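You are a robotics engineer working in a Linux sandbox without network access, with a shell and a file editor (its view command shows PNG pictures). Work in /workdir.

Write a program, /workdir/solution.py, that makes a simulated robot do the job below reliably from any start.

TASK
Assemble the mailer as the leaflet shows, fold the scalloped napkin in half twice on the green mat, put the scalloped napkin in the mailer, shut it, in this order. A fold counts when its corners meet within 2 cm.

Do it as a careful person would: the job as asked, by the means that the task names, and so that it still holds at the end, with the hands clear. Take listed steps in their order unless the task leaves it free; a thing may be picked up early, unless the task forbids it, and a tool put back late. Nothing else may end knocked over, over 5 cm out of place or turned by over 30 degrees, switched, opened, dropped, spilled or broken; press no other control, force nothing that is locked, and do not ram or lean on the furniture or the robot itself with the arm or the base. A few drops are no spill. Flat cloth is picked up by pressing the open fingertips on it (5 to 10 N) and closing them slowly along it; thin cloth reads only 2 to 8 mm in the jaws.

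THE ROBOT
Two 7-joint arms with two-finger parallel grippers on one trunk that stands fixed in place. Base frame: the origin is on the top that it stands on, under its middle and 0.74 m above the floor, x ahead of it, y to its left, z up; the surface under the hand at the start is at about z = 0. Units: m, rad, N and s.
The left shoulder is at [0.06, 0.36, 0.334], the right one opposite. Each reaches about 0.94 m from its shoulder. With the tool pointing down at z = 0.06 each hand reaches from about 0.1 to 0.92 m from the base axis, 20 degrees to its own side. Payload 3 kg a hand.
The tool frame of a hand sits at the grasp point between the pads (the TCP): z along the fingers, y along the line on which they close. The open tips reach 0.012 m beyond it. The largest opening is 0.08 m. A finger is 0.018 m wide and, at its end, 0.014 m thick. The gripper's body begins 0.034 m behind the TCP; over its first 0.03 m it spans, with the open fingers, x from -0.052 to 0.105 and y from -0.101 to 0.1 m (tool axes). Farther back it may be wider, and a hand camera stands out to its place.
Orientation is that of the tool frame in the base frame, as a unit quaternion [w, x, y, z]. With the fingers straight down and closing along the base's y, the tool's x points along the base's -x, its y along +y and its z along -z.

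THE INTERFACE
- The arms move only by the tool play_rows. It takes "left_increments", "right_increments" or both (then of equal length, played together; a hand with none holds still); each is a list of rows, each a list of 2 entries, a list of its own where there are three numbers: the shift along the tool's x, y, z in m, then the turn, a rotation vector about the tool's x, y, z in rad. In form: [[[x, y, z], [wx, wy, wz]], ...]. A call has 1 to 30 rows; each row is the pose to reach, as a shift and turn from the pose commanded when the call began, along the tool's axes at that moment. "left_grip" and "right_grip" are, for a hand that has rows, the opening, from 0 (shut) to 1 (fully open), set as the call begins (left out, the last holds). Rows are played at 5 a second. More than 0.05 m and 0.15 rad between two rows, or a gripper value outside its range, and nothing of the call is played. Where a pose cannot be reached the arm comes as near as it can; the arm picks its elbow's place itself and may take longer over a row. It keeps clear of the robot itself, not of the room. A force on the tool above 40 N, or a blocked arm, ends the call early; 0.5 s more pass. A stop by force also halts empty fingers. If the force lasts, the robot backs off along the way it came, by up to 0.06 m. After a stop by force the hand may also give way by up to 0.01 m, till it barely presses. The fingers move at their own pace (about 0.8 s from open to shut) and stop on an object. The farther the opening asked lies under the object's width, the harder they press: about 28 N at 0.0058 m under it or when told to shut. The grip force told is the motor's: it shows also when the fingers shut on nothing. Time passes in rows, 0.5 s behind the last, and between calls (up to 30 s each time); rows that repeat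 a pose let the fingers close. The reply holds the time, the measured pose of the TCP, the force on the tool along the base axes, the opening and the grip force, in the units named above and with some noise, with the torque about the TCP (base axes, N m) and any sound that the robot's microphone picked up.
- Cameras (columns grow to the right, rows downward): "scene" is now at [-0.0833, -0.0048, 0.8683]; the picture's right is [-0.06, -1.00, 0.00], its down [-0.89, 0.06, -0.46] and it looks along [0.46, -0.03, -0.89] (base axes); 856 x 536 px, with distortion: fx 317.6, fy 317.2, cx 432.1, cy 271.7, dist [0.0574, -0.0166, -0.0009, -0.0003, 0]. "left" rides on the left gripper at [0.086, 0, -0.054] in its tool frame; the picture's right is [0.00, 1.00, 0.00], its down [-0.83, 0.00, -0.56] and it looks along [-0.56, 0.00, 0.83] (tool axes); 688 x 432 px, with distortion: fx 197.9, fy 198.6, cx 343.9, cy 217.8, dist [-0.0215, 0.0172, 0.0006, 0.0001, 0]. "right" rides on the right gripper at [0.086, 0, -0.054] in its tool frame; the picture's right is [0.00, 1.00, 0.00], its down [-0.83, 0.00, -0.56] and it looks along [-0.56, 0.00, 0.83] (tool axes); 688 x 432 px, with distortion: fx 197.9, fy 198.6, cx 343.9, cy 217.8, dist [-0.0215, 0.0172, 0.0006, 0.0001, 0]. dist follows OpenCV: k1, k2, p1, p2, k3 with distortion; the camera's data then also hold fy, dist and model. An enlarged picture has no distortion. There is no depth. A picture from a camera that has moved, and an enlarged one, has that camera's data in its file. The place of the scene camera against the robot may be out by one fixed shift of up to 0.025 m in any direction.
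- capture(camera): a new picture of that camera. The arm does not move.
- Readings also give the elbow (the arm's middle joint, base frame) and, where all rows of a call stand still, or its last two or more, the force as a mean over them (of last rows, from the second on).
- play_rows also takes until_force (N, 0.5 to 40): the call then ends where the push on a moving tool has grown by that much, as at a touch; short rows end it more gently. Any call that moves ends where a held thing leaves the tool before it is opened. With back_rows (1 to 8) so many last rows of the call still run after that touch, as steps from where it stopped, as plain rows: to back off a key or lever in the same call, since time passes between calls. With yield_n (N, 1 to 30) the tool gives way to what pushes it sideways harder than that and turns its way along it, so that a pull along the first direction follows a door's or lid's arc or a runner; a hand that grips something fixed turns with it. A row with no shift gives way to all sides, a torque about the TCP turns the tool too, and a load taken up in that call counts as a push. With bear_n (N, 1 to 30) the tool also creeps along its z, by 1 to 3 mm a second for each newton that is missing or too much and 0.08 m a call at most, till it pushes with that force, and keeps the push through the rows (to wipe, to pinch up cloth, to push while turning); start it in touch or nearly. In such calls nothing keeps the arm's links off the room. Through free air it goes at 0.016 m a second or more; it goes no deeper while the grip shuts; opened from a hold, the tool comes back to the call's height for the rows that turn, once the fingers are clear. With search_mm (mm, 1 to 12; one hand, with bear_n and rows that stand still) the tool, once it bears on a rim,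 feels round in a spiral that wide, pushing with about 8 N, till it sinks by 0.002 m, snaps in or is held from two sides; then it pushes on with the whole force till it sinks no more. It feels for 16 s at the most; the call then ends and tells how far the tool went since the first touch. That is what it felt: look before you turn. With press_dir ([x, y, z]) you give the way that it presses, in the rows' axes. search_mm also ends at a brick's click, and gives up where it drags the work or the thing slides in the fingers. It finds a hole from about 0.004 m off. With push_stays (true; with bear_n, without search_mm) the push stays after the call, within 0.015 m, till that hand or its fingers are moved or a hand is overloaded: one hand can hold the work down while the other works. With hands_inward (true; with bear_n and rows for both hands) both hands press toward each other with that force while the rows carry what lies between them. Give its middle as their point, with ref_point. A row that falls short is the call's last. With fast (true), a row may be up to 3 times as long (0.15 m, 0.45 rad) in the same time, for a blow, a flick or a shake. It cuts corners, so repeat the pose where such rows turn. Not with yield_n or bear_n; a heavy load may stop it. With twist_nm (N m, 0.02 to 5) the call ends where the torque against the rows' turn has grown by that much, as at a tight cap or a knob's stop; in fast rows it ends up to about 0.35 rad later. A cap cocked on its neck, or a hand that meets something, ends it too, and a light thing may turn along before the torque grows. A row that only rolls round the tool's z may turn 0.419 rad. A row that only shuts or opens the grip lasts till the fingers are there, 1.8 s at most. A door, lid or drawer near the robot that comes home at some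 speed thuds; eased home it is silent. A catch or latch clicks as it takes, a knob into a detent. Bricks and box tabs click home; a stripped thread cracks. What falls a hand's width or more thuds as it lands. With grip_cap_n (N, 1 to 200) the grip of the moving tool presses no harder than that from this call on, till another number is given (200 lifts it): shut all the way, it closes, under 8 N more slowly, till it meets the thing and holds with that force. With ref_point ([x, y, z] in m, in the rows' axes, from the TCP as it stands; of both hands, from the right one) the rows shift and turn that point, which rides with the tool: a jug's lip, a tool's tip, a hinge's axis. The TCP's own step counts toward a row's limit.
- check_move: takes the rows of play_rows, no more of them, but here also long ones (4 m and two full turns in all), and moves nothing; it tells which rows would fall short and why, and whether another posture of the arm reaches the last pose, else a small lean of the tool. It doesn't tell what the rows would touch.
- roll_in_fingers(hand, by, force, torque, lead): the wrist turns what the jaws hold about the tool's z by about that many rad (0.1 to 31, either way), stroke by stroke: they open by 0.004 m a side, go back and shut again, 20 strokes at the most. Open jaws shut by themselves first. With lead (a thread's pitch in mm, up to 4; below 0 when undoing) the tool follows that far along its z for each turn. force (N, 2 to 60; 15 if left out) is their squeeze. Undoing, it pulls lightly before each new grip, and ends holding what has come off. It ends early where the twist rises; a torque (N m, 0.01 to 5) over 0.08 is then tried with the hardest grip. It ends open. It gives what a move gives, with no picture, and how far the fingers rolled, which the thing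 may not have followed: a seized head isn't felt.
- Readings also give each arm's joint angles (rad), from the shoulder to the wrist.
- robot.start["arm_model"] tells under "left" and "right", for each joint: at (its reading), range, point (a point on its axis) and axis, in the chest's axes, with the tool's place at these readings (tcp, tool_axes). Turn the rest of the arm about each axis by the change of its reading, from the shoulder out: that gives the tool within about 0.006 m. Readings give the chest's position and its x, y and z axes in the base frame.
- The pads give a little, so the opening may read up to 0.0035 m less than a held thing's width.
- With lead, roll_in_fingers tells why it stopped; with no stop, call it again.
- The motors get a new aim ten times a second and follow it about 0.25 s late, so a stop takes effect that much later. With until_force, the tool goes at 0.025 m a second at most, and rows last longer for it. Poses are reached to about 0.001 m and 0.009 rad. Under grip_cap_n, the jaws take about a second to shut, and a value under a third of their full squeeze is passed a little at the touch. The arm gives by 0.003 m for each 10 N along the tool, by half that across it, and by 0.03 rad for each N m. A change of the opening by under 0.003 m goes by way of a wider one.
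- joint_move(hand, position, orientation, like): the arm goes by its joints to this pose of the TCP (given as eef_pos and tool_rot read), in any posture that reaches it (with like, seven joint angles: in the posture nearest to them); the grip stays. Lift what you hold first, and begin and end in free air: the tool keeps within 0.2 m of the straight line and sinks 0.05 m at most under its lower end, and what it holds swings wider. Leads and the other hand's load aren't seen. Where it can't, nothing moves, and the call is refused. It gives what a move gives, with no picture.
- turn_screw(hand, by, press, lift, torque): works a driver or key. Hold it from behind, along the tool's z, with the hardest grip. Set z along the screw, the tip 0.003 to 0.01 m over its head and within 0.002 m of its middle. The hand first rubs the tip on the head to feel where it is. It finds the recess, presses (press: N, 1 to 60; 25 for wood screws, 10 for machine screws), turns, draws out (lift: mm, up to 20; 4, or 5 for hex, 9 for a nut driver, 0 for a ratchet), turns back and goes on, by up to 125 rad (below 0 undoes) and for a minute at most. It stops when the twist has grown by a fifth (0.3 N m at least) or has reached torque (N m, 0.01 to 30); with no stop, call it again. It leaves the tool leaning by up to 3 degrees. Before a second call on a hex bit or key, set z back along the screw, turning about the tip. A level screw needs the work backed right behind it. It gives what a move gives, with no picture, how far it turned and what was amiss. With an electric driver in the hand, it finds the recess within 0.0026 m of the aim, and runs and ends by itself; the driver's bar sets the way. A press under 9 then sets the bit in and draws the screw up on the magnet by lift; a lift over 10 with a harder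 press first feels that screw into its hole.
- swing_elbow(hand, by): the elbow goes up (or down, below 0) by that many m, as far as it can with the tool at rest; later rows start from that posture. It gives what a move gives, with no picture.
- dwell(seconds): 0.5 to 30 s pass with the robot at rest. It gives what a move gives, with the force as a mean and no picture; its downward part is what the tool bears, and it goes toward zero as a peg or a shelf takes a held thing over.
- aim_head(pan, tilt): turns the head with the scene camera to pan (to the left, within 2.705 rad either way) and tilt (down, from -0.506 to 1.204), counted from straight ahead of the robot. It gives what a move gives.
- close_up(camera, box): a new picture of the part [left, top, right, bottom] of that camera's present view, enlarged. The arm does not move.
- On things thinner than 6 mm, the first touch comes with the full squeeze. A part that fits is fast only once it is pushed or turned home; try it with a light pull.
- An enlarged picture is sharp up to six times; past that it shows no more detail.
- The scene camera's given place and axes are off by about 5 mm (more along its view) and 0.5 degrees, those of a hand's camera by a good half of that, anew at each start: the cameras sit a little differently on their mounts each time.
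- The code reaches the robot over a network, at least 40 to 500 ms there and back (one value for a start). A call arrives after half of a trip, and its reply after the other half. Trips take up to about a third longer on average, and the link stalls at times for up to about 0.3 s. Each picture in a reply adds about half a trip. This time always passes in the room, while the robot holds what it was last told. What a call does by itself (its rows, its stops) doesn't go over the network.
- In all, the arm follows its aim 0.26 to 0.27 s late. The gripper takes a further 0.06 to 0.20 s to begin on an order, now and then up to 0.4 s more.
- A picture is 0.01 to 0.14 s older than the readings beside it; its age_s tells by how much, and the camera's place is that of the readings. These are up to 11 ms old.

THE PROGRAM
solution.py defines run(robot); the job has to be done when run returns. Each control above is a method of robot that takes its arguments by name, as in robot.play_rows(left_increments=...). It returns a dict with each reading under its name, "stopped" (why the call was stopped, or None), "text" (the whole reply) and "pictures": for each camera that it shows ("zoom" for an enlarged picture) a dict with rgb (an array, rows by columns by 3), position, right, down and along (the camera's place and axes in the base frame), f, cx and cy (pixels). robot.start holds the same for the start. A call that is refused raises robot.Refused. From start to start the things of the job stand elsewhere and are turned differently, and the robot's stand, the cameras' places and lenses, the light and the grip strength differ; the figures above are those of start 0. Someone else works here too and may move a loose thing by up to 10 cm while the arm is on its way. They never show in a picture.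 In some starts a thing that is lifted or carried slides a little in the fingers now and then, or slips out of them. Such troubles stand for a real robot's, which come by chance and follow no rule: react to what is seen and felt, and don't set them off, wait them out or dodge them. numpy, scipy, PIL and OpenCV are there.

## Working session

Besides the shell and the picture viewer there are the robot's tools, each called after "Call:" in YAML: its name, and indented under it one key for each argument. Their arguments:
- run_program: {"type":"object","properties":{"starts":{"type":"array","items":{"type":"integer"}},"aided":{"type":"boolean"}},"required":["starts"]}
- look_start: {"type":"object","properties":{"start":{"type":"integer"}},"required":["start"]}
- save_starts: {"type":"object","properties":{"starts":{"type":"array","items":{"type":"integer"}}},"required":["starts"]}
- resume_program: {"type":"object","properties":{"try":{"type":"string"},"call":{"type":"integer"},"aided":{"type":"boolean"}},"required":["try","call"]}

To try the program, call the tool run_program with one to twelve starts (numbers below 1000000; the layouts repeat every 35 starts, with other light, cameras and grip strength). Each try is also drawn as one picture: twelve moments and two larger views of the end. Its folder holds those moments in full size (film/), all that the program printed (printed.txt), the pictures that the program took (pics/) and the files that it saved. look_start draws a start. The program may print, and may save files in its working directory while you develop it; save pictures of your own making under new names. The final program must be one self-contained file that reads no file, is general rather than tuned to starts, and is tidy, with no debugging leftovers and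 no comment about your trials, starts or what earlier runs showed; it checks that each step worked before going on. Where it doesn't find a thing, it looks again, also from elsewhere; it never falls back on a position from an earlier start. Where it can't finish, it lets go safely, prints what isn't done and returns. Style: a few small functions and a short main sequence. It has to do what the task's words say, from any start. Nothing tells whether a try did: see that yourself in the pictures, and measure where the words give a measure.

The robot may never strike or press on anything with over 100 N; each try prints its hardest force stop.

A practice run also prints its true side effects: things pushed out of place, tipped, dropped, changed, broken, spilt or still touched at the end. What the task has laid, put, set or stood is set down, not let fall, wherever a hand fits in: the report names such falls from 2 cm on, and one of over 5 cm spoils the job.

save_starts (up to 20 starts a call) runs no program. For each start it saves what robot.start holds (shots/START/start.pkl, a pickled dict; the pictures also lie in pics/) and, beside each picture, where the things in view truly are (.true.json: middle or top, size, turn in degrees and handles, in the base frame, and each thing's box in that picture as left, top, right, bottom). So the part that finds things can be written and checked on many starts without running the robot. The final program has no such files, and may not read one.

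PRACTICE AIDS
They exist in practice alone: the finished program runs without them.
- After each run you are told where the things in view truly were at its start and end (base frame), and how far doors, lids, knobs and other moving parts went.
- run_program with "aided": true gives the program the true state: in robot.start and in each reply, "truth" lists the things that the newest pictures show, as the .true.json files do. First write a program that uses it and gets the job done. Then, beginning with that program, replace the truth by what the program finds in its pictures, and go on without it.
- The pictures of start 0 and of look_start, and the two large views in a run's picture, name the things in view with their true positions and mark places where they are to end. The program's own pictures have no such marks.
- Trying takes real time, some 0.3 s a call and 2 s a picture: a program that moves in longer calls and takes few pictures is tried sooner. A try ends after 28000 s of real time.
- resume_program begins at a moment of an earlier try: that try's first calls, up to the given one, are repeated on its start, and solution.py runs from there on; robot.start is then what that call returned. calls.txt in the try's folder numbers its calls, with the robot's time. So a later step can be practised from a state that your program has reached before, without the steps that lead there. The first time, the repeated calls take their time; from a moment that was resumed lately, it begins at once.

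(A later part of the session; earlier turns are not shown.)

View /tmp/sheet0.png

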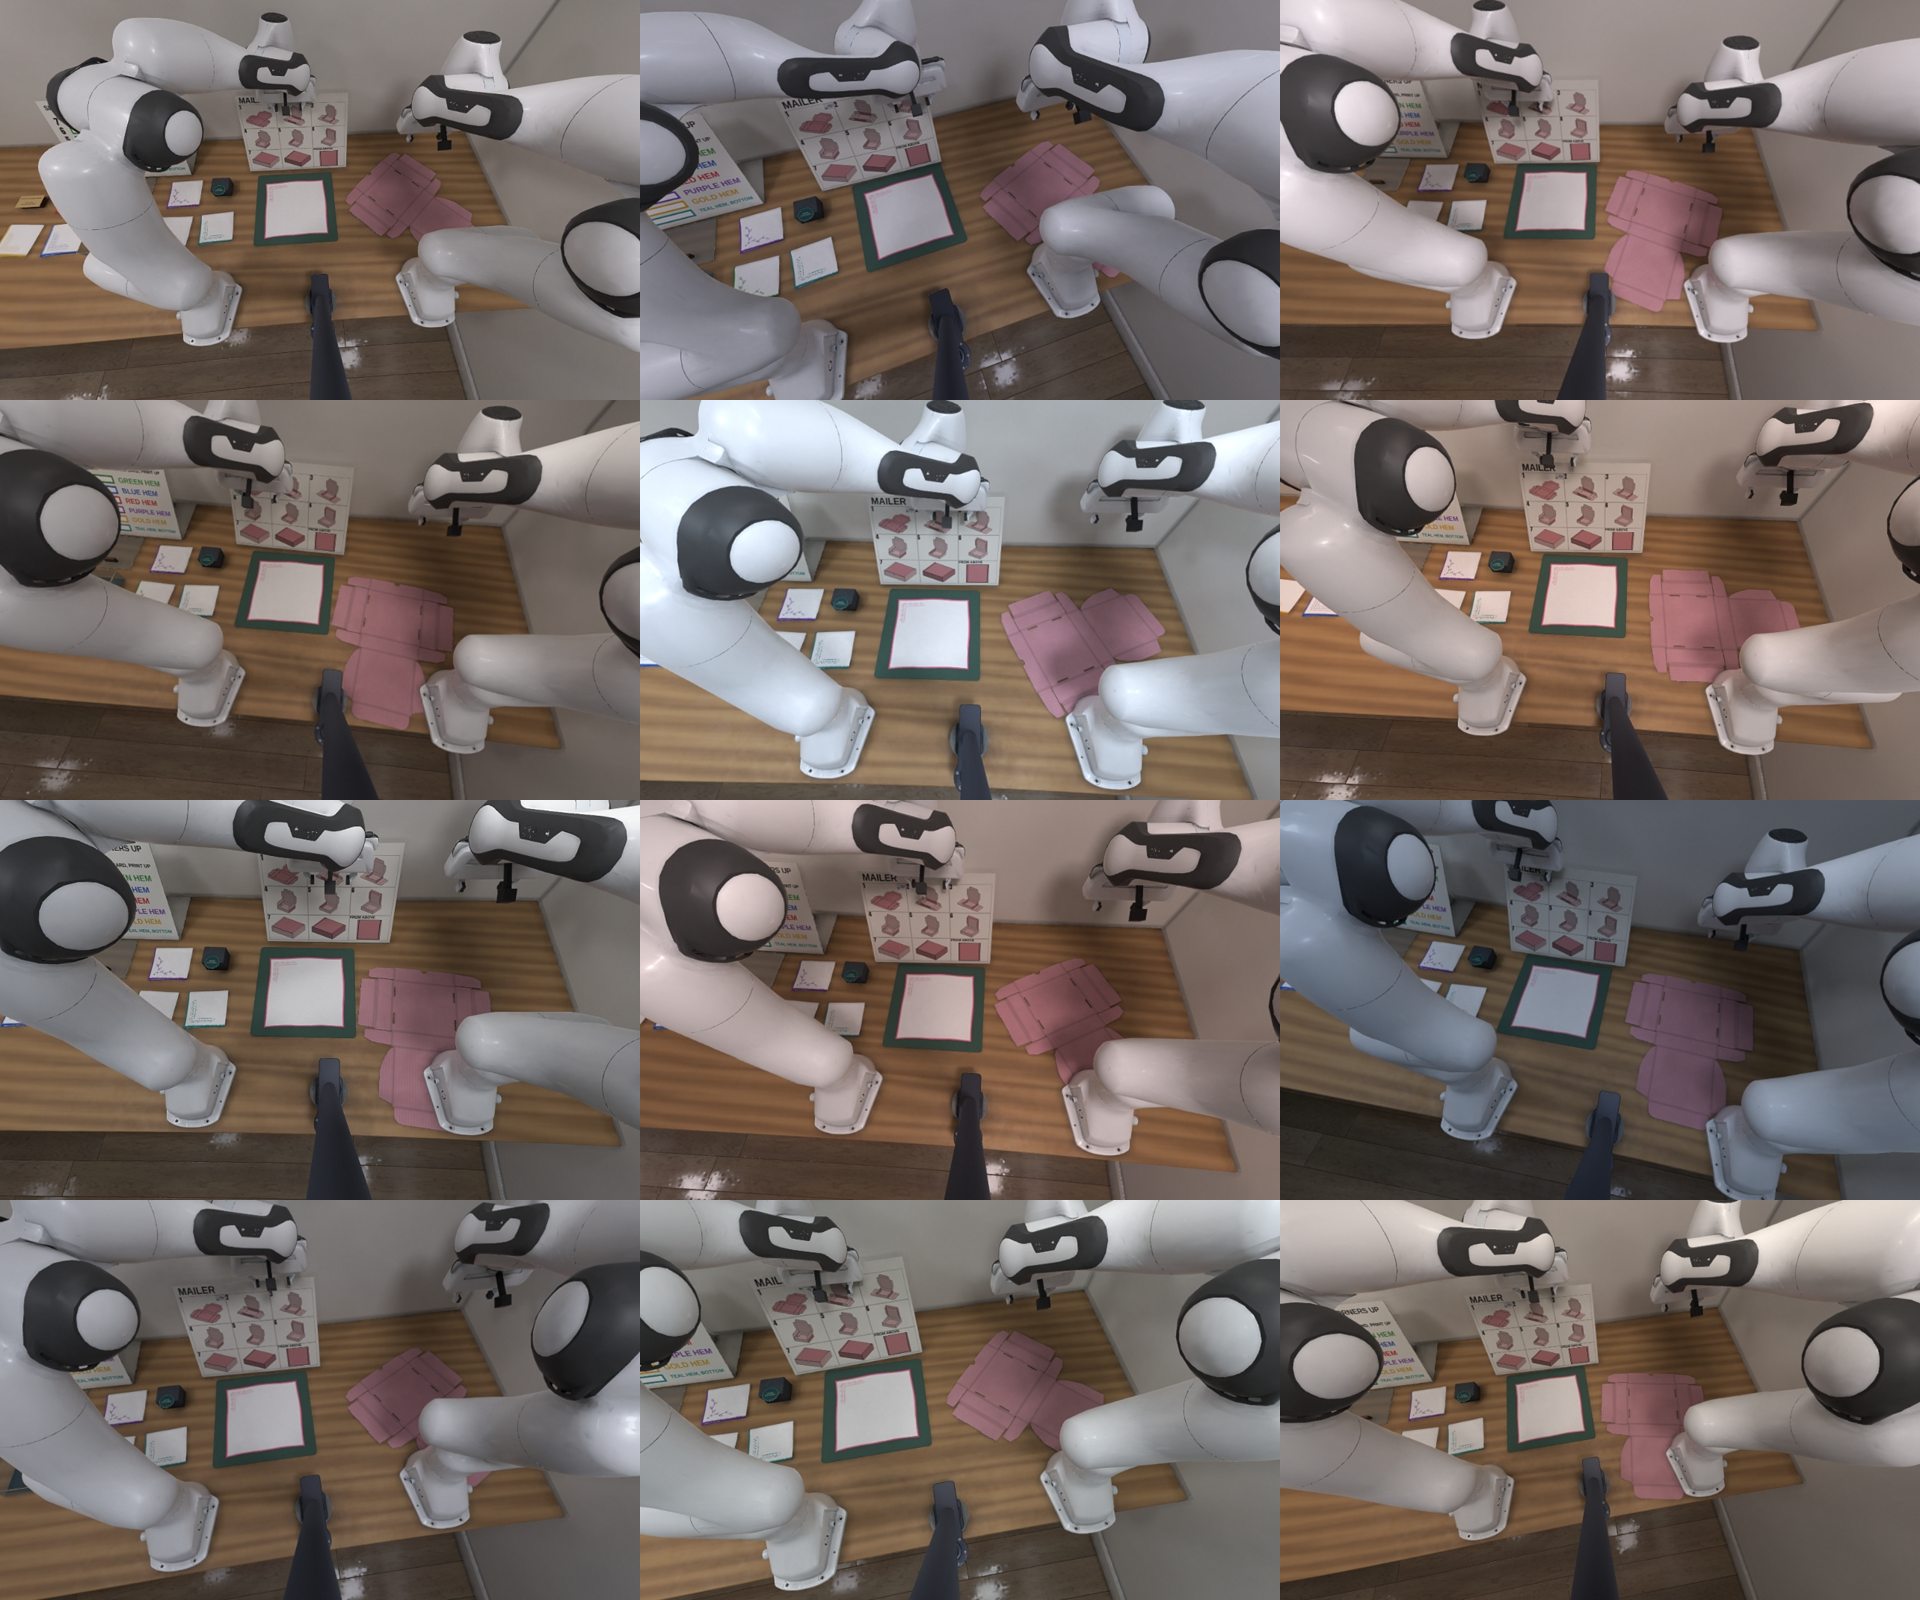

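View /tmp/sheet1.png

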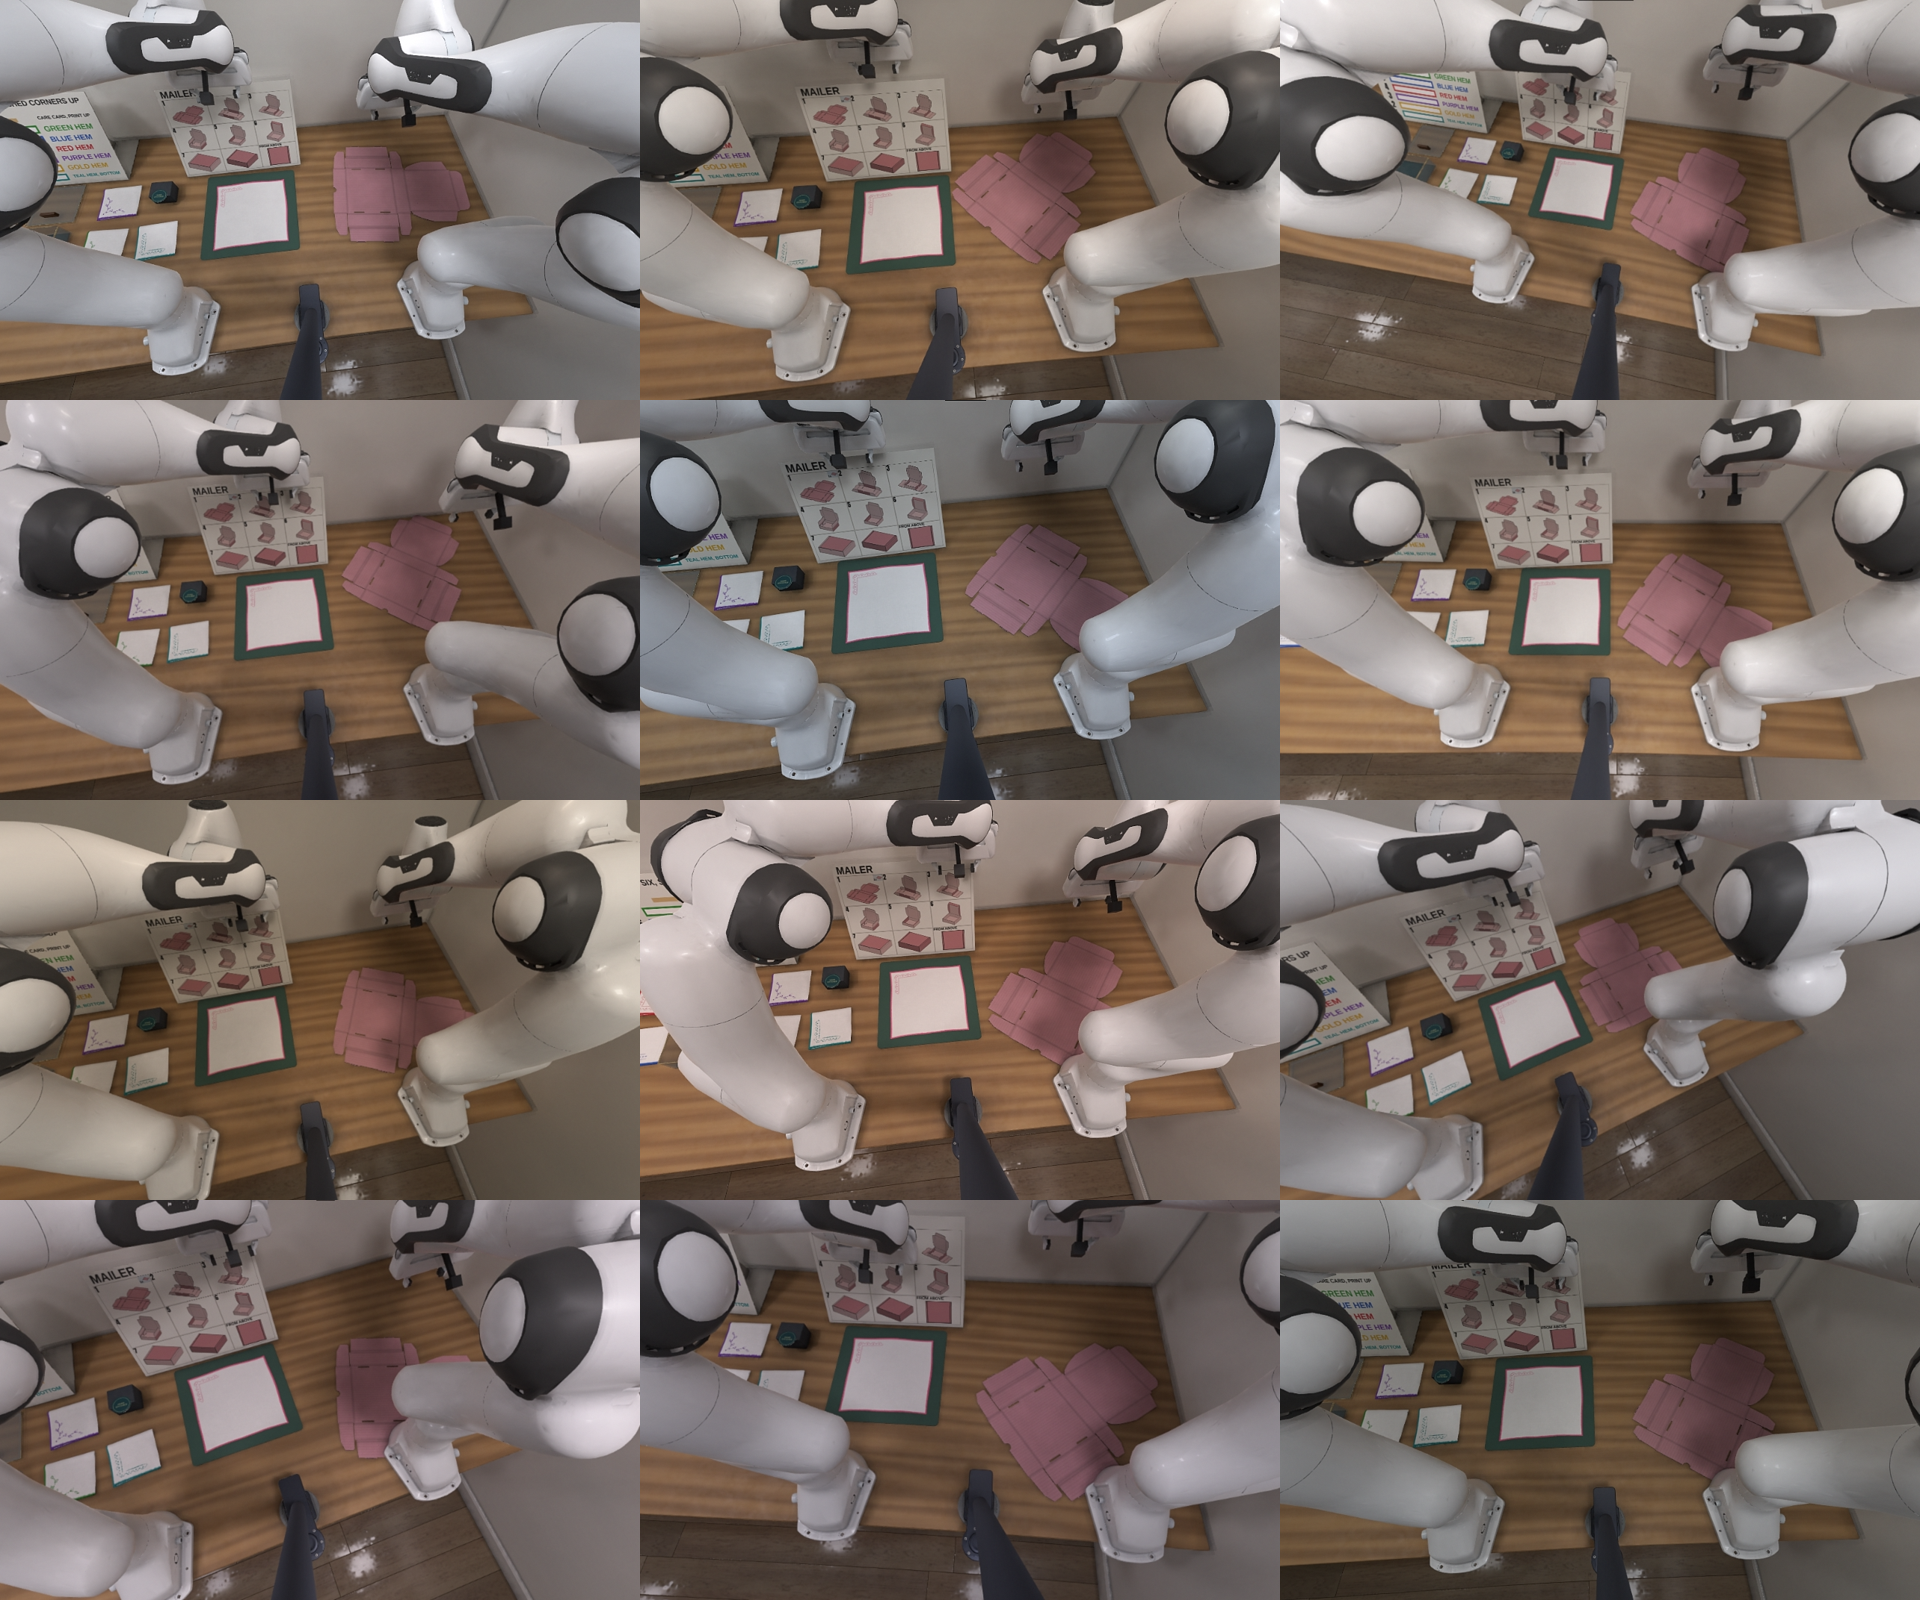

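View /tmp/sheet2.png

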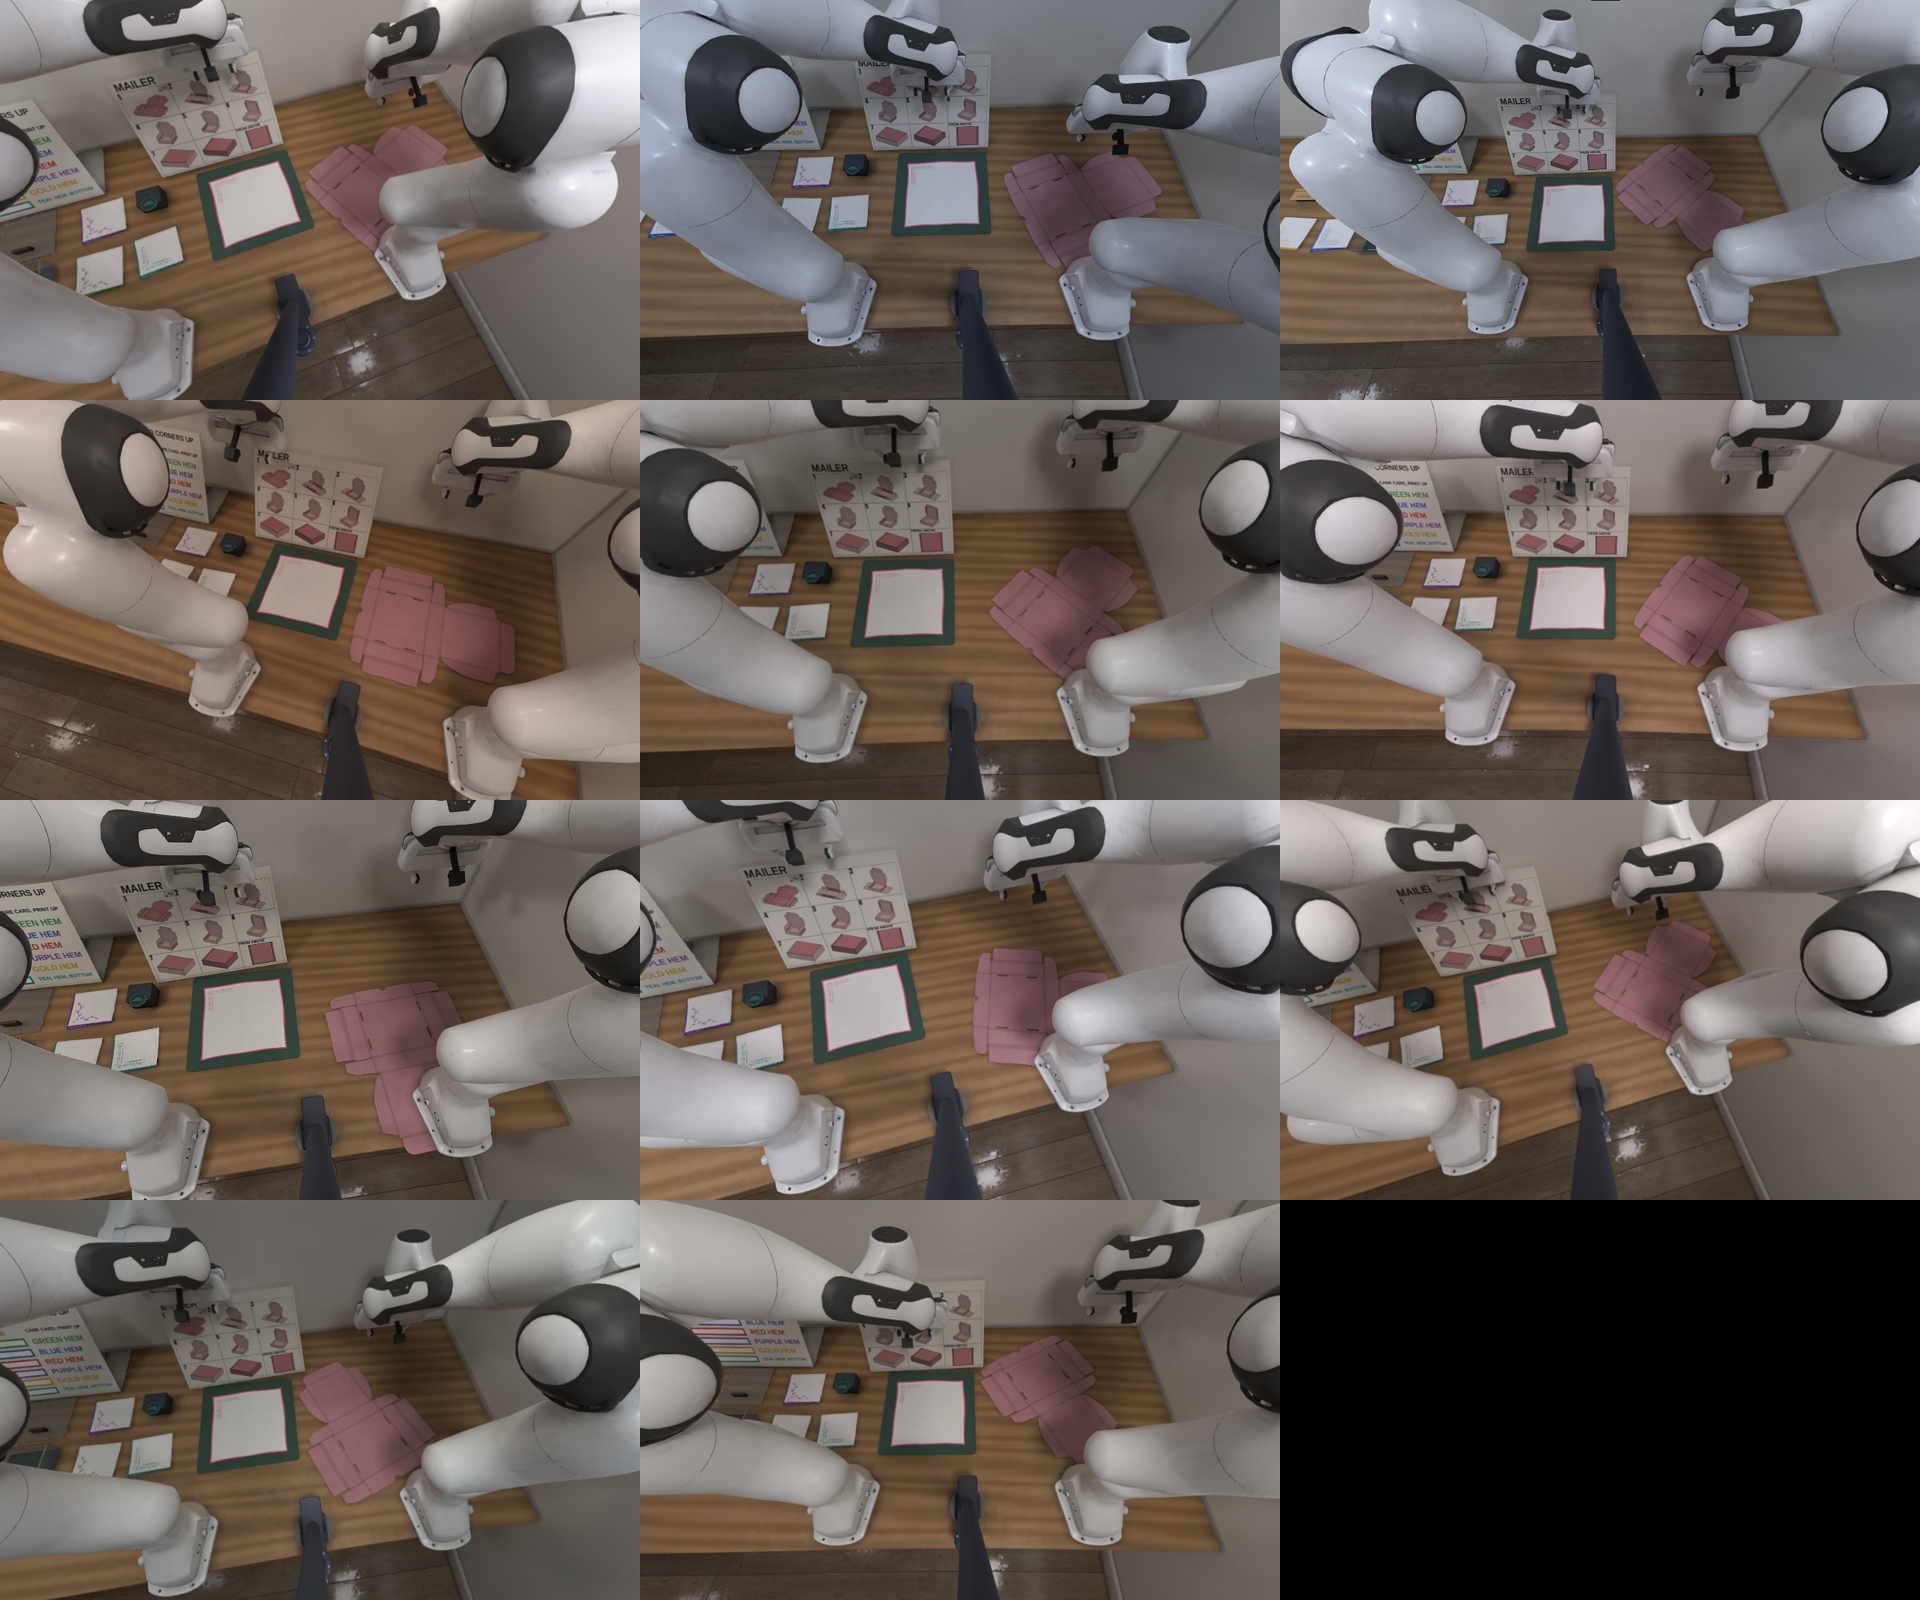

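```bash
cd /workdir; cat > /tmp/parts.py <<'E'
import json,glob,pickle,numpy as np
acc={}
for s in range(35):
    th={}
    for f in glob.glob(f'shots/{s}/pics/*.true.json'):
        for t in json.load(open(f))['things']: th[t['name']]=t
    if 'mailer' not in th: continue
    m=th['mailer']; a=np.radians(m['yaw']); R=np.array([[np.cos(a),-np.sin(a),0],[np.sin(a),np.cos(a),0],[0,0,1]])
    c=np.array(m['centre']);c[2]=0
    for k,t in th.items():
        if k.startswith('mailer') and k!='mailer leaflet':
            for key in('centre','pivot','handles','top'):
                if key in t: acc.setdefault((k,key),[]).append((np.array(t[key]).reshape(-1,3)[0]-c)@R)
            if 'axis' in t: acc.setdefault((k,'axis'),[]).append(np.array(t['axis'])@R)
            if 'shut_open' in t: acc.setdefault((k,'so'),[]).append(t['shut_open']+[t['now']])
for k,v in sorted(acc.items()): print(k,np.round(np.mean(v,0),4),np.round(np.std(v,0),4),len(v))
E
python3 /tmp/parts.py; cat shots/2/pics/000_scene.true.json | python3 -m json.tool --compact | tr '{' '\n' | grep -i -E "seal|lid"
cat > solution.py <<'E'
import numpy as np
from scipy.spatial.transform import Rotation as Ro
def run(robot):
    print(robot.start.keys())
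    print(robot.start.get('truth'))
    r=robot.joint_move(hand='left',position=[0.3,0.55,0.35],orientation=[0,0,1,0]); print(r['text'])
    r=robot.joint_move(hand='right',position=[0.3,-0.6,0.35],orientation=[0,0,1,0]); print(r['text'])
    r=robot.capture(camera='scene'); print(r['text'], {k:(v if k!='rgb' else v.shape) for k,v in r['pictures']['scene'].items()})
    for t in r['truth'] if isinstance(r['truth'],list) else r['truth']['things']:
        if t['name']=='mailer leaflet':
            b=t['box']; print(b)
            r2=robot.close_up(camera='scene',box=b)
            print(r2['text'],{k:(v if k!='rgb' else v.shape) for k,v in r2['pictures']['zoom'].items()})
            w=(b[2]-b[0])/3;h=(b[3]-b[1])/3
            for i in range(2):
              for j in range(2):
                robot.close_up(camera='scene',box=[int(b[0]+w*i),int(b[1]+h*j),int(b[0]+w*(i+2)),int(b[1]+h*(j+2))])
        if t['name']=='mailer':
            b=t['box']; robot.close_up(camera='scene',box=[b[0]-70,b[1]-70,b[2]+70,b[3]+70])
        if t['name']=='scalloped napkin':
            b=t['box']; robot.close_up(camera='scene',box=[b[0]-20,b[1]-20,b[2]+20,b[3]+20])
E
```

```text
('mailer', 'centre') [0.    0.    0.002] [0. 0. 0.] 35
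('mailer back wall', 'axis') [ 1.e+00 -3.e-04  0.e+00] [0.0032 0.0056 0.    ] 32
('mailer back wall', 'centre') [-0.      0.1106  0.002 ] [0.0006 0.0004 0.    ] 32
('mailer back wall', 'pivot') [-0.      0.0864  0.002 ] [0.0005 0.0003 0.    ] 32
('mailer back wall', 'so') [90.  0.  0.] [0. 0. 0.] 32
('mailer front wall', 'axis') [-1.0004  0.0012  0.    ] [0.003  0.0055 0.    ] 24
('mailer front wall', 'centre') [-0.0004 -0.1103  0.002 ] [0.0007 0.0004 0.    ] 24
('mailer front wall', 'pivot') [-0.0002 -0.0866  0.002 ] [0.0006 0.0003 0.    ] 24
('mailer front wall', 'so') [90.  0.  0.] [0. 0. 0.] 24
('mailer inside', 'top') [-0.0001  0.004   0.003 ] [0.0004 0.0004 0.    ] 35
('mailer left back ear', 'axis') [3.0000e-04 1.0001e+00 0.0000e+00] [0.0056 0.0032 0.    ] 28
('mailer left back ear', 'centre') [-0.1339  0.1093  0.002 ] [0.0006 0.0008 0.    ] 28
('mailer left back ear', 'handles') [-0.1694  0.1053  0.002 ] [0.0006 0.0008 0.    ] 28
('mailer left back ear', 'pivot') [-0.0948  0.1113  0.002 ] [0.0006 0.0006 0.    ] 28
('mailer left back ear', 'so') [90.  0.  0.] [0. 0. 0.] 28
('mailer left front ear', 'axis') [1.0000e-03 1.0001e+00 0.0000e+00] [0.0054 0.0031 0.    ] 27
('mailer left front ear', 'centre') [-0.1341 -0.1091  0.002 ] [0.0007 0.0007 0.    ] 27
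('mailer left front ear', 'handles') [-0.1695 -0.1051  0.002 ] [0.0007 0.0008 0.    ] 27
('mailer left front ear', 'pivot') [-0.095  -0.1112  0.002 ] [0.0008 0.0006 0.    ] 27
('mailer left front ear', 'so') [90.  0.  0.] [0. 0. 0.] 27
('mailer left inner wall', 'axis') [6.0000e-04 1.0002e+00 0.0000e+00] [0.0053 0.0031 0.    ] 33
('mailer left inner wall', 'centre') [-1.768e-01  1.000e-04  2.000e-03] [0.0004 0.0007 0.    ] 33
('mailer left inner wall', 'handles') [-1.924e-01  1.000e-04  2.000e-03] [0.0004 0.0009 0.    ] 33
('mailer left inner wall', 'pivot') [-0.1532  0.0002  0.002 ] [0.0004 0.0007 0.    ] 33
('mailer left inner wall', 'so') [90.  0.  0.] [0. 0. 0.] 33
('mailer left lid wing', 'axis') [-9.0000e-04  1.0006e+00  0.0000e+00] [0.0056 0.003  0.    ] 20
('mailer left lid wing', 'centre') [-0.1048  0.2248  0.002 ] [0.0011 0.0006 0.    ] 20
('mailer left lid wing', 'handles') [-0.1182  0.2464  0.002 ] [0.0011 0.0007 0.    ] 20
('mailer left lid wing', 'pivot') [-0.0872  0.2179  0.002 ] [0.001  0.0005 0.    ] 20
('mailer left lid wing', 'so') [90.  0.  0.] [0. 0. 0.] 20
('mailer left outer wall', 'axis') [7.0000e-04 1.0003e+00 0.0000e+00] [0.0054 0.0031 0.    ] 33
('mailer left outer wall', 'centre') [-1.225e-01  1.000e-04  2.000e-03] [0.0004 0.0007 0.    ] 33
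('mailer left outer wall', 'pivot') [-0.0983  0.0001  0.002 ] [0.0004 0.0006 0.    ] 33
('mailer left outer wall', 'so') [90.  0.  0.] [0. 0. 0.] 33
('mailer left wall top', 'axis') [8.0000e-04 1.0003e+00 0.0000e+00] [0.0055 0.0032 0.    ] 32
('mailer left wall top', 'centre') [-1.499e-01  1.000e-04  2.000e-03] [0.0005 0.0008 0.    ] 32
('mailer left wall top', 'pivot') [-1.463e-01  1.000e-04  2.000e-03] [0.0004 0.0007 0.    ] 32
('mailer left wall top', 'so') [90.  0.  0.] [0. 0. 0.] 32
('mailer lid', 'axis') [ 1.0002e+00 -1.0000e-04  0.0000e+00] [0.003  0.0055 0.    ] 19
('mailer lid', 'centre') [-1.000e-04  2.195e-01  2.000e-03] [0.0011 0.0005 0.    ] 19
('mailer lid', 'pivot') [0.     0.1346 0.002 ] [0.0007 0.0004 0.    ] 19
('mailer lid', 'so') [90.  0.  0.] [0. 0. 0.] 19
('mailer right back ear', 'axis') [-0.0017 -1.0001  0.    ] [0.005 0.003 0.   ] 12
('mailer right back ear', 'centre') [0.134  0.1091 0.002 ] [0.0008 0.0006 0.    ] 12
('mailer right back ear', 'handles') [0.1695 0.1049 0.002 ] [0.0006 0.0009 0.    ] 12
('mailer right back ear', 'pivot') [0.0949 0.111  0.002 ] [0.0007 0.0005 0.    ] 12
('mailer right back ear', 'so') [90.  0.  0.] [0. 0. 0.] 12
('mailer right front ear', 'axis') [-4.0000e-04 -1.0003e+00  0.0000e+00] [0.0057 0.0028 0.    ] 17
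('mailer right front ear', 'centre') [ 0.1337 -0.1096  0.002 ] [0.0006 0.0008 0.    ] 17
('mailer right front ear', 'handles') [ 0.1691 -0.1055  0.002 ] [0.0006 0.0009 0.    ] 17
('mailer right front ear', 'pivot') [ 0.0947 -0.1116  0.002 ] [0.0006 0.0005 0.    ] 17
('mailer right front ear', 'so') [90.  0.  0.] [0. 0. 0.] 17
('mailer right inner wall', 'axis') [-3.000e-04 -9.997e-01  0.000e+00] [0.005  0.0028 0.    ] 9
('mailer right inner wall', 'centre') [ 0.1765 -0.0002  0.002 ] [0.0004 0.0008 0.    ] 9
('mailer right inner wall', 'handles') [ 0.1923 -0.0004  0.002 ] [0.0003 0.0008 0.    ] 9
('mailer right inner wall', 'pivot') [ 0.1529 -0.0003  0.002 ] [0.0004 0.0006 0.    ] 9
('mailer right inner wall', 'so') [90.  0.  0.] [0. 0. 0.] 9
('mailer right lid wing', 'axis') [ 1.e-04 -1.e+00  0.e+00] [0.0056 0.0036 0.    ] 11
('mailer right lid wing', 'centre') [0.1044 0.2249 0.002 ] [0.0011 0.0007 0.    ] 11
('mailer right lid wing', 'handles') [0.118  0.2465 0.002 ] [0.0011 0.0008 0.    ] 11
('mailer right lid wing', 'pivot') [0.0867 0.2179 0.002 ] [0.0011 0.0007 0.    ] 11
('mailer right lid wing', 'so') [90.  0.  0.] [0. 0. 0.] 11
('mailer right outer wall', 'axis') [-6.0000e-04 -1.0001e+00  0.0000e+00] [0.0053 0.003  0.    ] 22
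('mailer right outer wall', 'centre') [ 0.1223 -0.0002  0.002 ] [0.0004 0.0007 0.    ] 22
('mailer right outer wall', 'pivot') [ 0.0981 -0.0001  0.002 ] [0.0004 0.0005 0.    ] 22
('mailer right outer wall', 'so') [90.  0.  0.] [0. 0. 0.] 22
('mailer right wall top', 'axis') [-9.000e-04 -9.997e-01  0.000e+00] [0.0054 0.0029 0.    ] 14
('mailer right wall top', 'centre') [ 0.1499 -0.0002  0.002 ] [0.0005 0.0008 0.    ] 14
('mailer right wall top', 'pivot') [ 0.1463 -0.0002  0.002 ] [0.0004 0.0007 0.    ] 14
('mailer right wall top', 'so') [90.  0.  0.] [0. 0. 0.] 14
('mailer tuck flap', 'axis') [1.0002e+00 2.0000e-04 0.0000e+00] [0.0035 0.0053 0.    ] 12
('mailer tuck flap', 'centre') [-3.000e-04  3.248e-01  2.000e-03] [0.0016 0.0003 0.    ] 12
('mailer tuck flap', 'handles') [-0.0004  0.3373  0.002 ] [0.0016 0.0003 0.    ] 12
('mailer tuck flap', 'pivot') [-3.000e-04  3.043e-01  2.000e-03] [0.0014 0.0003 0.    ] 12
('mailer tuck flap', 'so') [90.  0.  0.] [0. 0. 0.] 12
"name":"round seal","centre":[0.437,0.475,0.05],"size":[0.05,0.05,0.0],"yaw":-90.0,"tilt":0,"foot_top_z":[0.05,0.051],"box":[248,227,267,243]},
"name":"seal block","centre":[0.465,0.475,0.025],"size":[0.07,0.06,0.05],"yaw":-90.0,"tilt":0,"foot_top_z":[0.0,0.05],"box":[245,218,282,245]}]}
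```

Call:
run_program:
  starts: [13]
  aided: true

```text
start 13: the program crashed; ended at 5 s after 3 calls; force stops 1, the hardest at 40 N; side effects: none; picture: runs/003_start13/film.png
truly, at the start (base frame, m): mailer middle [0.354, -0.239, 0.002], turned -139.0 degrees; scalloped napkin middle [0.316, 0.129, 0.003], its own corners [[0.187, 0.251, 0.004], [0.193, 0.006, 0.004], [0.44, 0.011, 0.004], [0.434, 0.255, 0.004]], 100% lying open; green mat top [0.32, 0.13, 0.003], turned -90.0 degrees; mailer inside top [0.357, -0.242, 0.003], turned -139.0 degrees; mailer leaflet middle [0.584, 0.174, 0.133], turned -89.0 degrees; mailer left lid wing middle [0.581, -0.338, 0.002], turned to 0.0 degrees (shut 90.0, open 0.0); mailer lid middle [0.499, -0.403, 0.002], turned to 0.0 degrees (shut 90.0, open 0.0); mailer back wall middle [0.427, -0.322, 0.002], turned to -0.0 degrees (shut 90.0, open 0.0); mailer left back ear middle [0.527, -0.232, 0.002], turned to 0.0 degrees (shut 90.0, open 0.0); mailer tuck flap middle [0.569, -0.483, 0.002], turned to 0.0 degrees (shut 90.0, open 0.0); mailer right lid wing middle [0.424, -0.477, 0.002], turned to 0.0 degrees (shut 90.0, open 0.0); mailer left outer wall middle [0.446, -0.158, 0.002], turned to 0.0 degrees (shut 90.0, open 0.0); mailer left wall top middle [0.466, -0.14, 0.002], turned to 0.0 degrees (shut 90.0, open 0.0); mailer right back ear middle [0.326, -0.409, 0.002], turned to 0.0 degrees (shut 90.0, open 0.0); mailer left inner wall middle [0.487, -0.122, 0.002], turned to 0.0 degrees (shut 90.0, open 0.0); mailer right outer wall middle [0.262, -0.32, 0.002], turned to 0.0 degrees (shut 90.0, open 0.0)
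truly, at the end (base frame, m): mailer middle [0.354, -0.239, 0.002], turned -139.0 degrees; scalloped napkin middle [0.316, 0.129, 0.003], its own corners [[0.187, 0.251, 0.004], [0.193, 0.006, 0.004], [0.44, 0.011, 0.004], [0.434, 0.255, 0.004]], 100% lying open; green mat top [0.32, 0.13, 0.003], turned -90.0 degrees; mailer inside top [0.357, -0.242, 0.003], turned -139.0 degrees; round seal middle [0.387, 0.425, 0.05], turned -90.0 degrees; green hemmed napkin middle [0.239, 0.596, 0.002], its own corners [[0.181, 0.66, 0.001], [0.179, 0.654, 0.002], [0.184, 0.655, 0.003], [0.185, 0.657, 0.003]], 27% lying open; purple hemmed napkin middle [0.404, 0.581, 0.002], its own corners [[0.341, 0.641, 0.001], [0.34, 0.635, 0.002], [0.345, 0.636, 0.003], [0.345, 0.638, 0.003]], 27% lying open; seal block middle [0.415, 0.425, 0.025], turned -90.0 degrees; teal hemmed napkin middle [0.244, 0.436, 0.002], its own corners [[0.179, 0.493, 0.001], [0.178, 0.488, 0.002], [0.183, 0.489, 0.003], [0.184, 0.491, 0.003]], 27% lying open; mailer right lid wing middle [0.424, -0.477, 0.002], turned to 0.0 degrees (shut 90.0, open 0.0); mailer right back ear middle [0.326, -0.409, 0.002], turned to 0.0 degrees (shut 90.0, open 0.0); clear gift case middle [0.235, 0.78, 0.028], turned -90.0 degrees; clear case lid middle [0.415, 0.78, 0.015], turned -90.0 degrees; mailer right inner wall middle [0.221, -0.356, 0.002], turned to 0.0 degrees (shut 90.0, open 0.0); mailer lid middle [0.499, -0.403, 0.002], turned to 0.0 degrees (shut 90.0, open 0.0); mailer right wall top middle [0.242, -0.338, 0.002], turned to 0.0 degrees (shut 90.0, open 0.0)
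truly, parts that move: mailer left lid wing turns from 90 (shut) to 0 (open) degrees: 0 at the start, 0 to 0 on the way, 0 at the end; mailer lid turns from 90 (shut) to 0 (open) degrees: 0 at the start, 0 to 0 on the way, 0 at the end; mailer back wall turns from 90 (shut) to 0 (open) degrees: -0 at the start, -0 to -0 on the way, -0 at the end; mailer left back ear turns from 90 (shut) to 0 (open) degrees: 0 at the start, 0 to 0 on the way, 0 at the end; mailer tuck flap turns from 90 (shut) to 0 (open) degrees: 0 at the start, 0 to 0 on the way, 0 at the end; mailer right lid wing turns from 90 (shut) to 0 (open) degrees: 0 at the start, 0 to 0 on the way, 0 at the end; mailer left outer wall turns from 90 (shut) to 0 (open) degrees: 0 at the start, 0 to 0 on the way, 0 at the end; mailer left wall top turns from 90 (shut) to 0 (open) degrees: 0 at the start, 0 to 0 on the way, 0 at the end
}]
clock: 2.4
left_eef_pos: [0.2999, 0.55, 0.35]
left_tool_rot: [0.001, -0.002, 1.0, 0.0]
left_ft_force: [0.2, -0.8, 0.2]
left_torque: [-0.01, 0.02, -0.02]
left_gripper_width: 0.08
left_gripper_force: 0.0
left_joint angles: [-0.529, -0.813, -0.122, 2.73, -0.094, 1.22, -0.579]
left_elbow: [-0.0951, 0.2805, 0.6113]
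right_eef_pos: [0.5184, -0.338, 0.2485]
right_tool_rot: [0.0, -0.001, 1.0, 0.0]
right_ft_force: [0.5, 0.1, 0.3]
right_torque: [0.0, -0.01, -0.01]
right_gripper_width: 0.0799
right_gripper_force: 0.1
right_joint angles: [0.031, -0.148, 0.016, 2.475, 0.003, 0.815, 0.044]
right_elbow: [0.095, -0.3597, 0.6589]
chest position: [-0.0001, -0.0001, 0.334]
chest axes: [[1.0, 0.0002, 0.0], [-0.0002, 1.0, 0.0], [0.0, 0.0, 1.0]]
head pan, tilt: [-0.087, 1.08]
clock: 4.3
left_eef_pos: [0.2999, 0.5498, 0.3497]
left_tool_rot: [0.0, -0.002, 1.0, 0.001]
left_ft_force: [0.4, 0.5, 0.3]
left_torque: [-0.01, -0.04, -0.03]
left_gripper_width: 0.08
left_gripper_force: 0.1
left_joint angles: [-0.529, -0.813, -0.122, 2.73, -0.096, 1.222, -0.578]
left_elbow: [-0.0951, 0.2805, 0.6113]
right_eef_pos: [0.3186, -0.5916, 0.3484]
right_tool_rot: [0.003, -0.003, 1.0, -0.002]
right_ft_force: [0.4, -0.8, 0.2]
right_torque: [0.03, -0.01, 0.01]
right_gripper_width: 0.0799
right_gripper_force: 0.1
right_joint angles: [-0.314, -0.702, -0.37, 2.635, -0.255, 1.18, -0.51]
right_elbow: [-0.0884, -0.3427, 0.6244]
chest position: [-0.0001, -0.0001, 0.334]
chest axes: [[1.0, -0.0003, 0.0], [0.0003, 1.0, 0.0], [0.0, 0.0, 1.0]]
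head pan, tilt: [-0.087, 1.08]
stops so far: 1, the hardest at 40 N
stopped (right hand): the force on the tool passed its limit at 40 N (the readings are from after the stop); the commanded pose is now the measured one
taken {'position': array([-0.0826, -0.0068,  0.8691]), 'right': array([-0.088 , -0.9961,  0.    ]), 'down': array([-0.8791,  0.0777, -0.4702]), 'along': array([ 0.4684, -0.0414, -0.8825]), 'f': 401.0, 'cx': 432.1, 'cy': 271.7, 'fy': 400.5, 'dist': array([ 0.0574, -0.0166, -0.0009, -0.0003,  0.    ]), 'model': 'radial', 'age_s': 0.043, 'rgb': (536, 856, 3)}
Traceback (most recent call last):
  File "solution.py", line 19, in run
    b=t['box']; robot.close_up(camera='scene',box=[b[0]-70,b[1]-70,b[2]+70,b[3]+70])
      ~^^^^^^^
KeyError: 'box'
```

View /workdir/runs/003_start13/film.png

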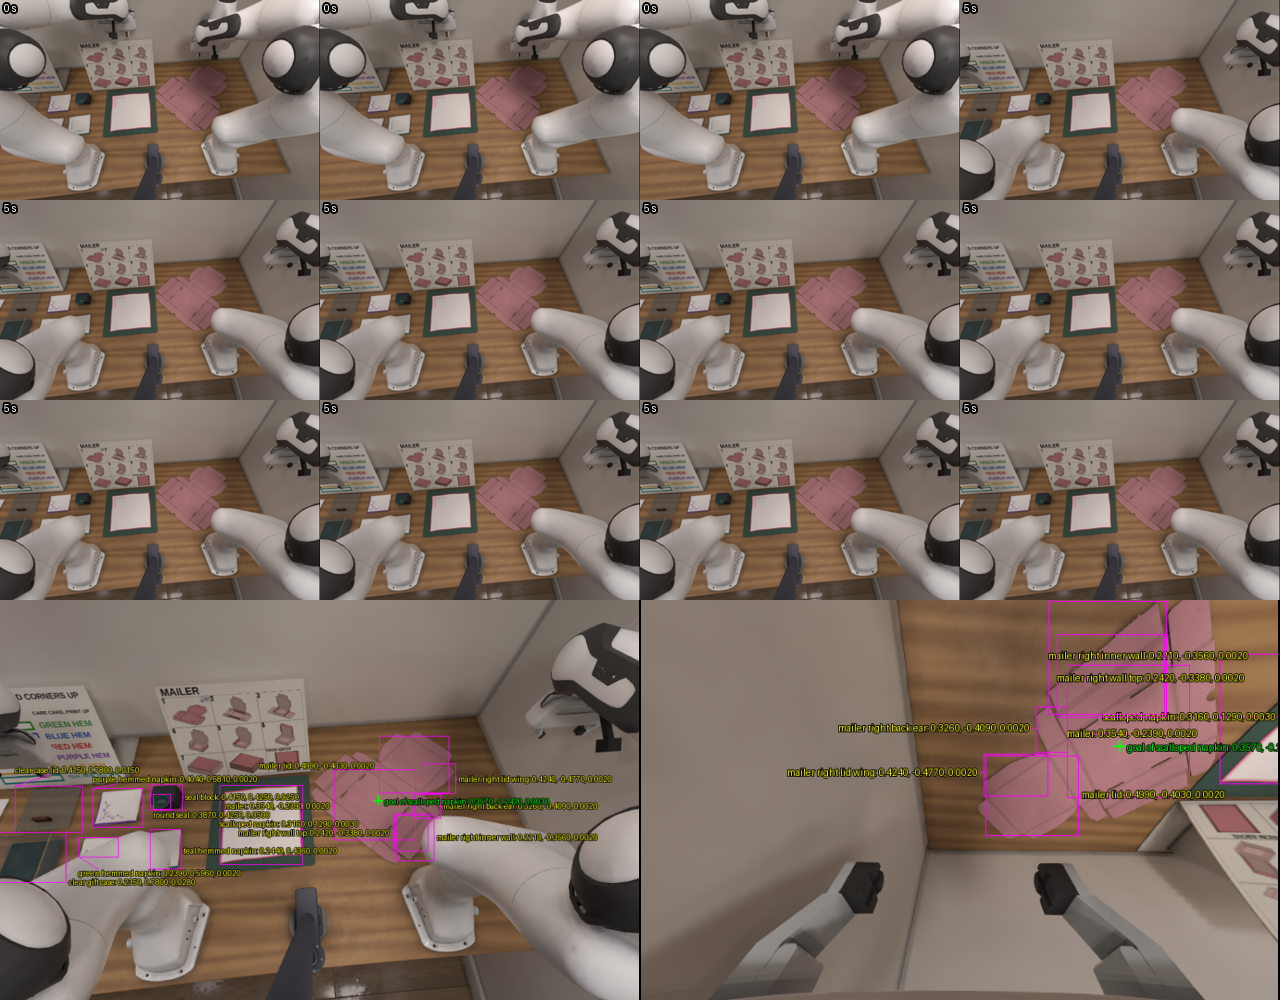

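```bash
cd /workdir; ls -R runs/003_start13; cat runs/003_start13/calls.txt; head -c 1500 runs/003_start13/printed.txt
```

```text
runs/003_start13:
calls.txt
film
film.png
pics
printed.txt
solution.py

runs/003_start13/film:
00_0s.png
01_0s.png
02_0s.png
03_5s.png
04_5s.png
05_5s.png
06_5s.png
07_5s.png
08_5s.png
09_5s.png
10_5s.png
11_5s.png

runs/003_start13/pics:
000_left.json
000_left.png
000_right.json
000_right.png
000_scene.json
000_scene.png
003_scene.json
003_scene.png
1 2.4 s joint_move
2 4.3 s joint_move
3 4.5 s capture
dict_keys(['stopped', 'text', 'clock', 'left_eef_pos', 'left_tool_rot', 'left_ft_force', 'left_torque', 'left_gripper_width', 'left_gripper_force', 'left_joint angles', 'left_elbow', 'right_eef_pos', 'right_tool_rot', 'right_ft_force', 'right_torque', 'right_gripper_width', 'right_gripper_force', 'right_joint angles', 'right_elbow', 'chest position', 'chest axes', 'head pan, tilt', 'truth', 'pictures', 'arm_model'])
[{'name': 'mailer', 'centre': [0.354, -0.239, 0.002], 'size': [0.196, 0.173, 0.003], 'yaw': -139.0, 'tilt': 0, 'foot_top_z': [0.0, 0.003]}, {'name': 'scalloped napkin', 'centre': [0.316, 0.129, 0.003], 'corners': [[0.187, 0.251, 0.004], [0.193, 0.006, 0.004], [0.44, 0.011, 0.004], [0.434, 0.255, 0.004]], 'top_z': 0.004, 'own_corners': [[0.187, 0.251, 0.004], [0.193, 0.006, 0.004], [0.44, 0.011, 0.004], [0.434, 0.255, 0.004]], 'lies_open': 1.0}, {'name': 'green mat', 'top': [0.32, 0.13, 0.003], 'size': [0.316, 0.316], 'yaw': -90.0}, {'name': 'mailer inside', 'top': [0.357, -0.242, 0.003], 'size': [0.152, 0.146], 'yaw': -139.0}, {'name': 'mailer leaflet', 'centre': [0.584, 0.174, 0.133], 'size': [0.42, 0.193, 0.265], 'yaw': -89.0, 'tilt': 0, 'foot_top_z': [0.0, 0.265]}, {'name': 'mailer left lid wing', 'centre': [0.581, -0.338, 0.002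], 'handles': [[0.605, -0.346, 0.002]], 'moves': 'turns', 'axis': [0.66, -0.75, 0.0], 'pivot': [0.563, -0.345, 0.002], 'now': 0.0, 'shut_open': [90.0, 0.0]}, {'name': 'mailer lid', 'centre': [0.499, -0.403, 0.002], 'moves': 'turns', 'axi
```

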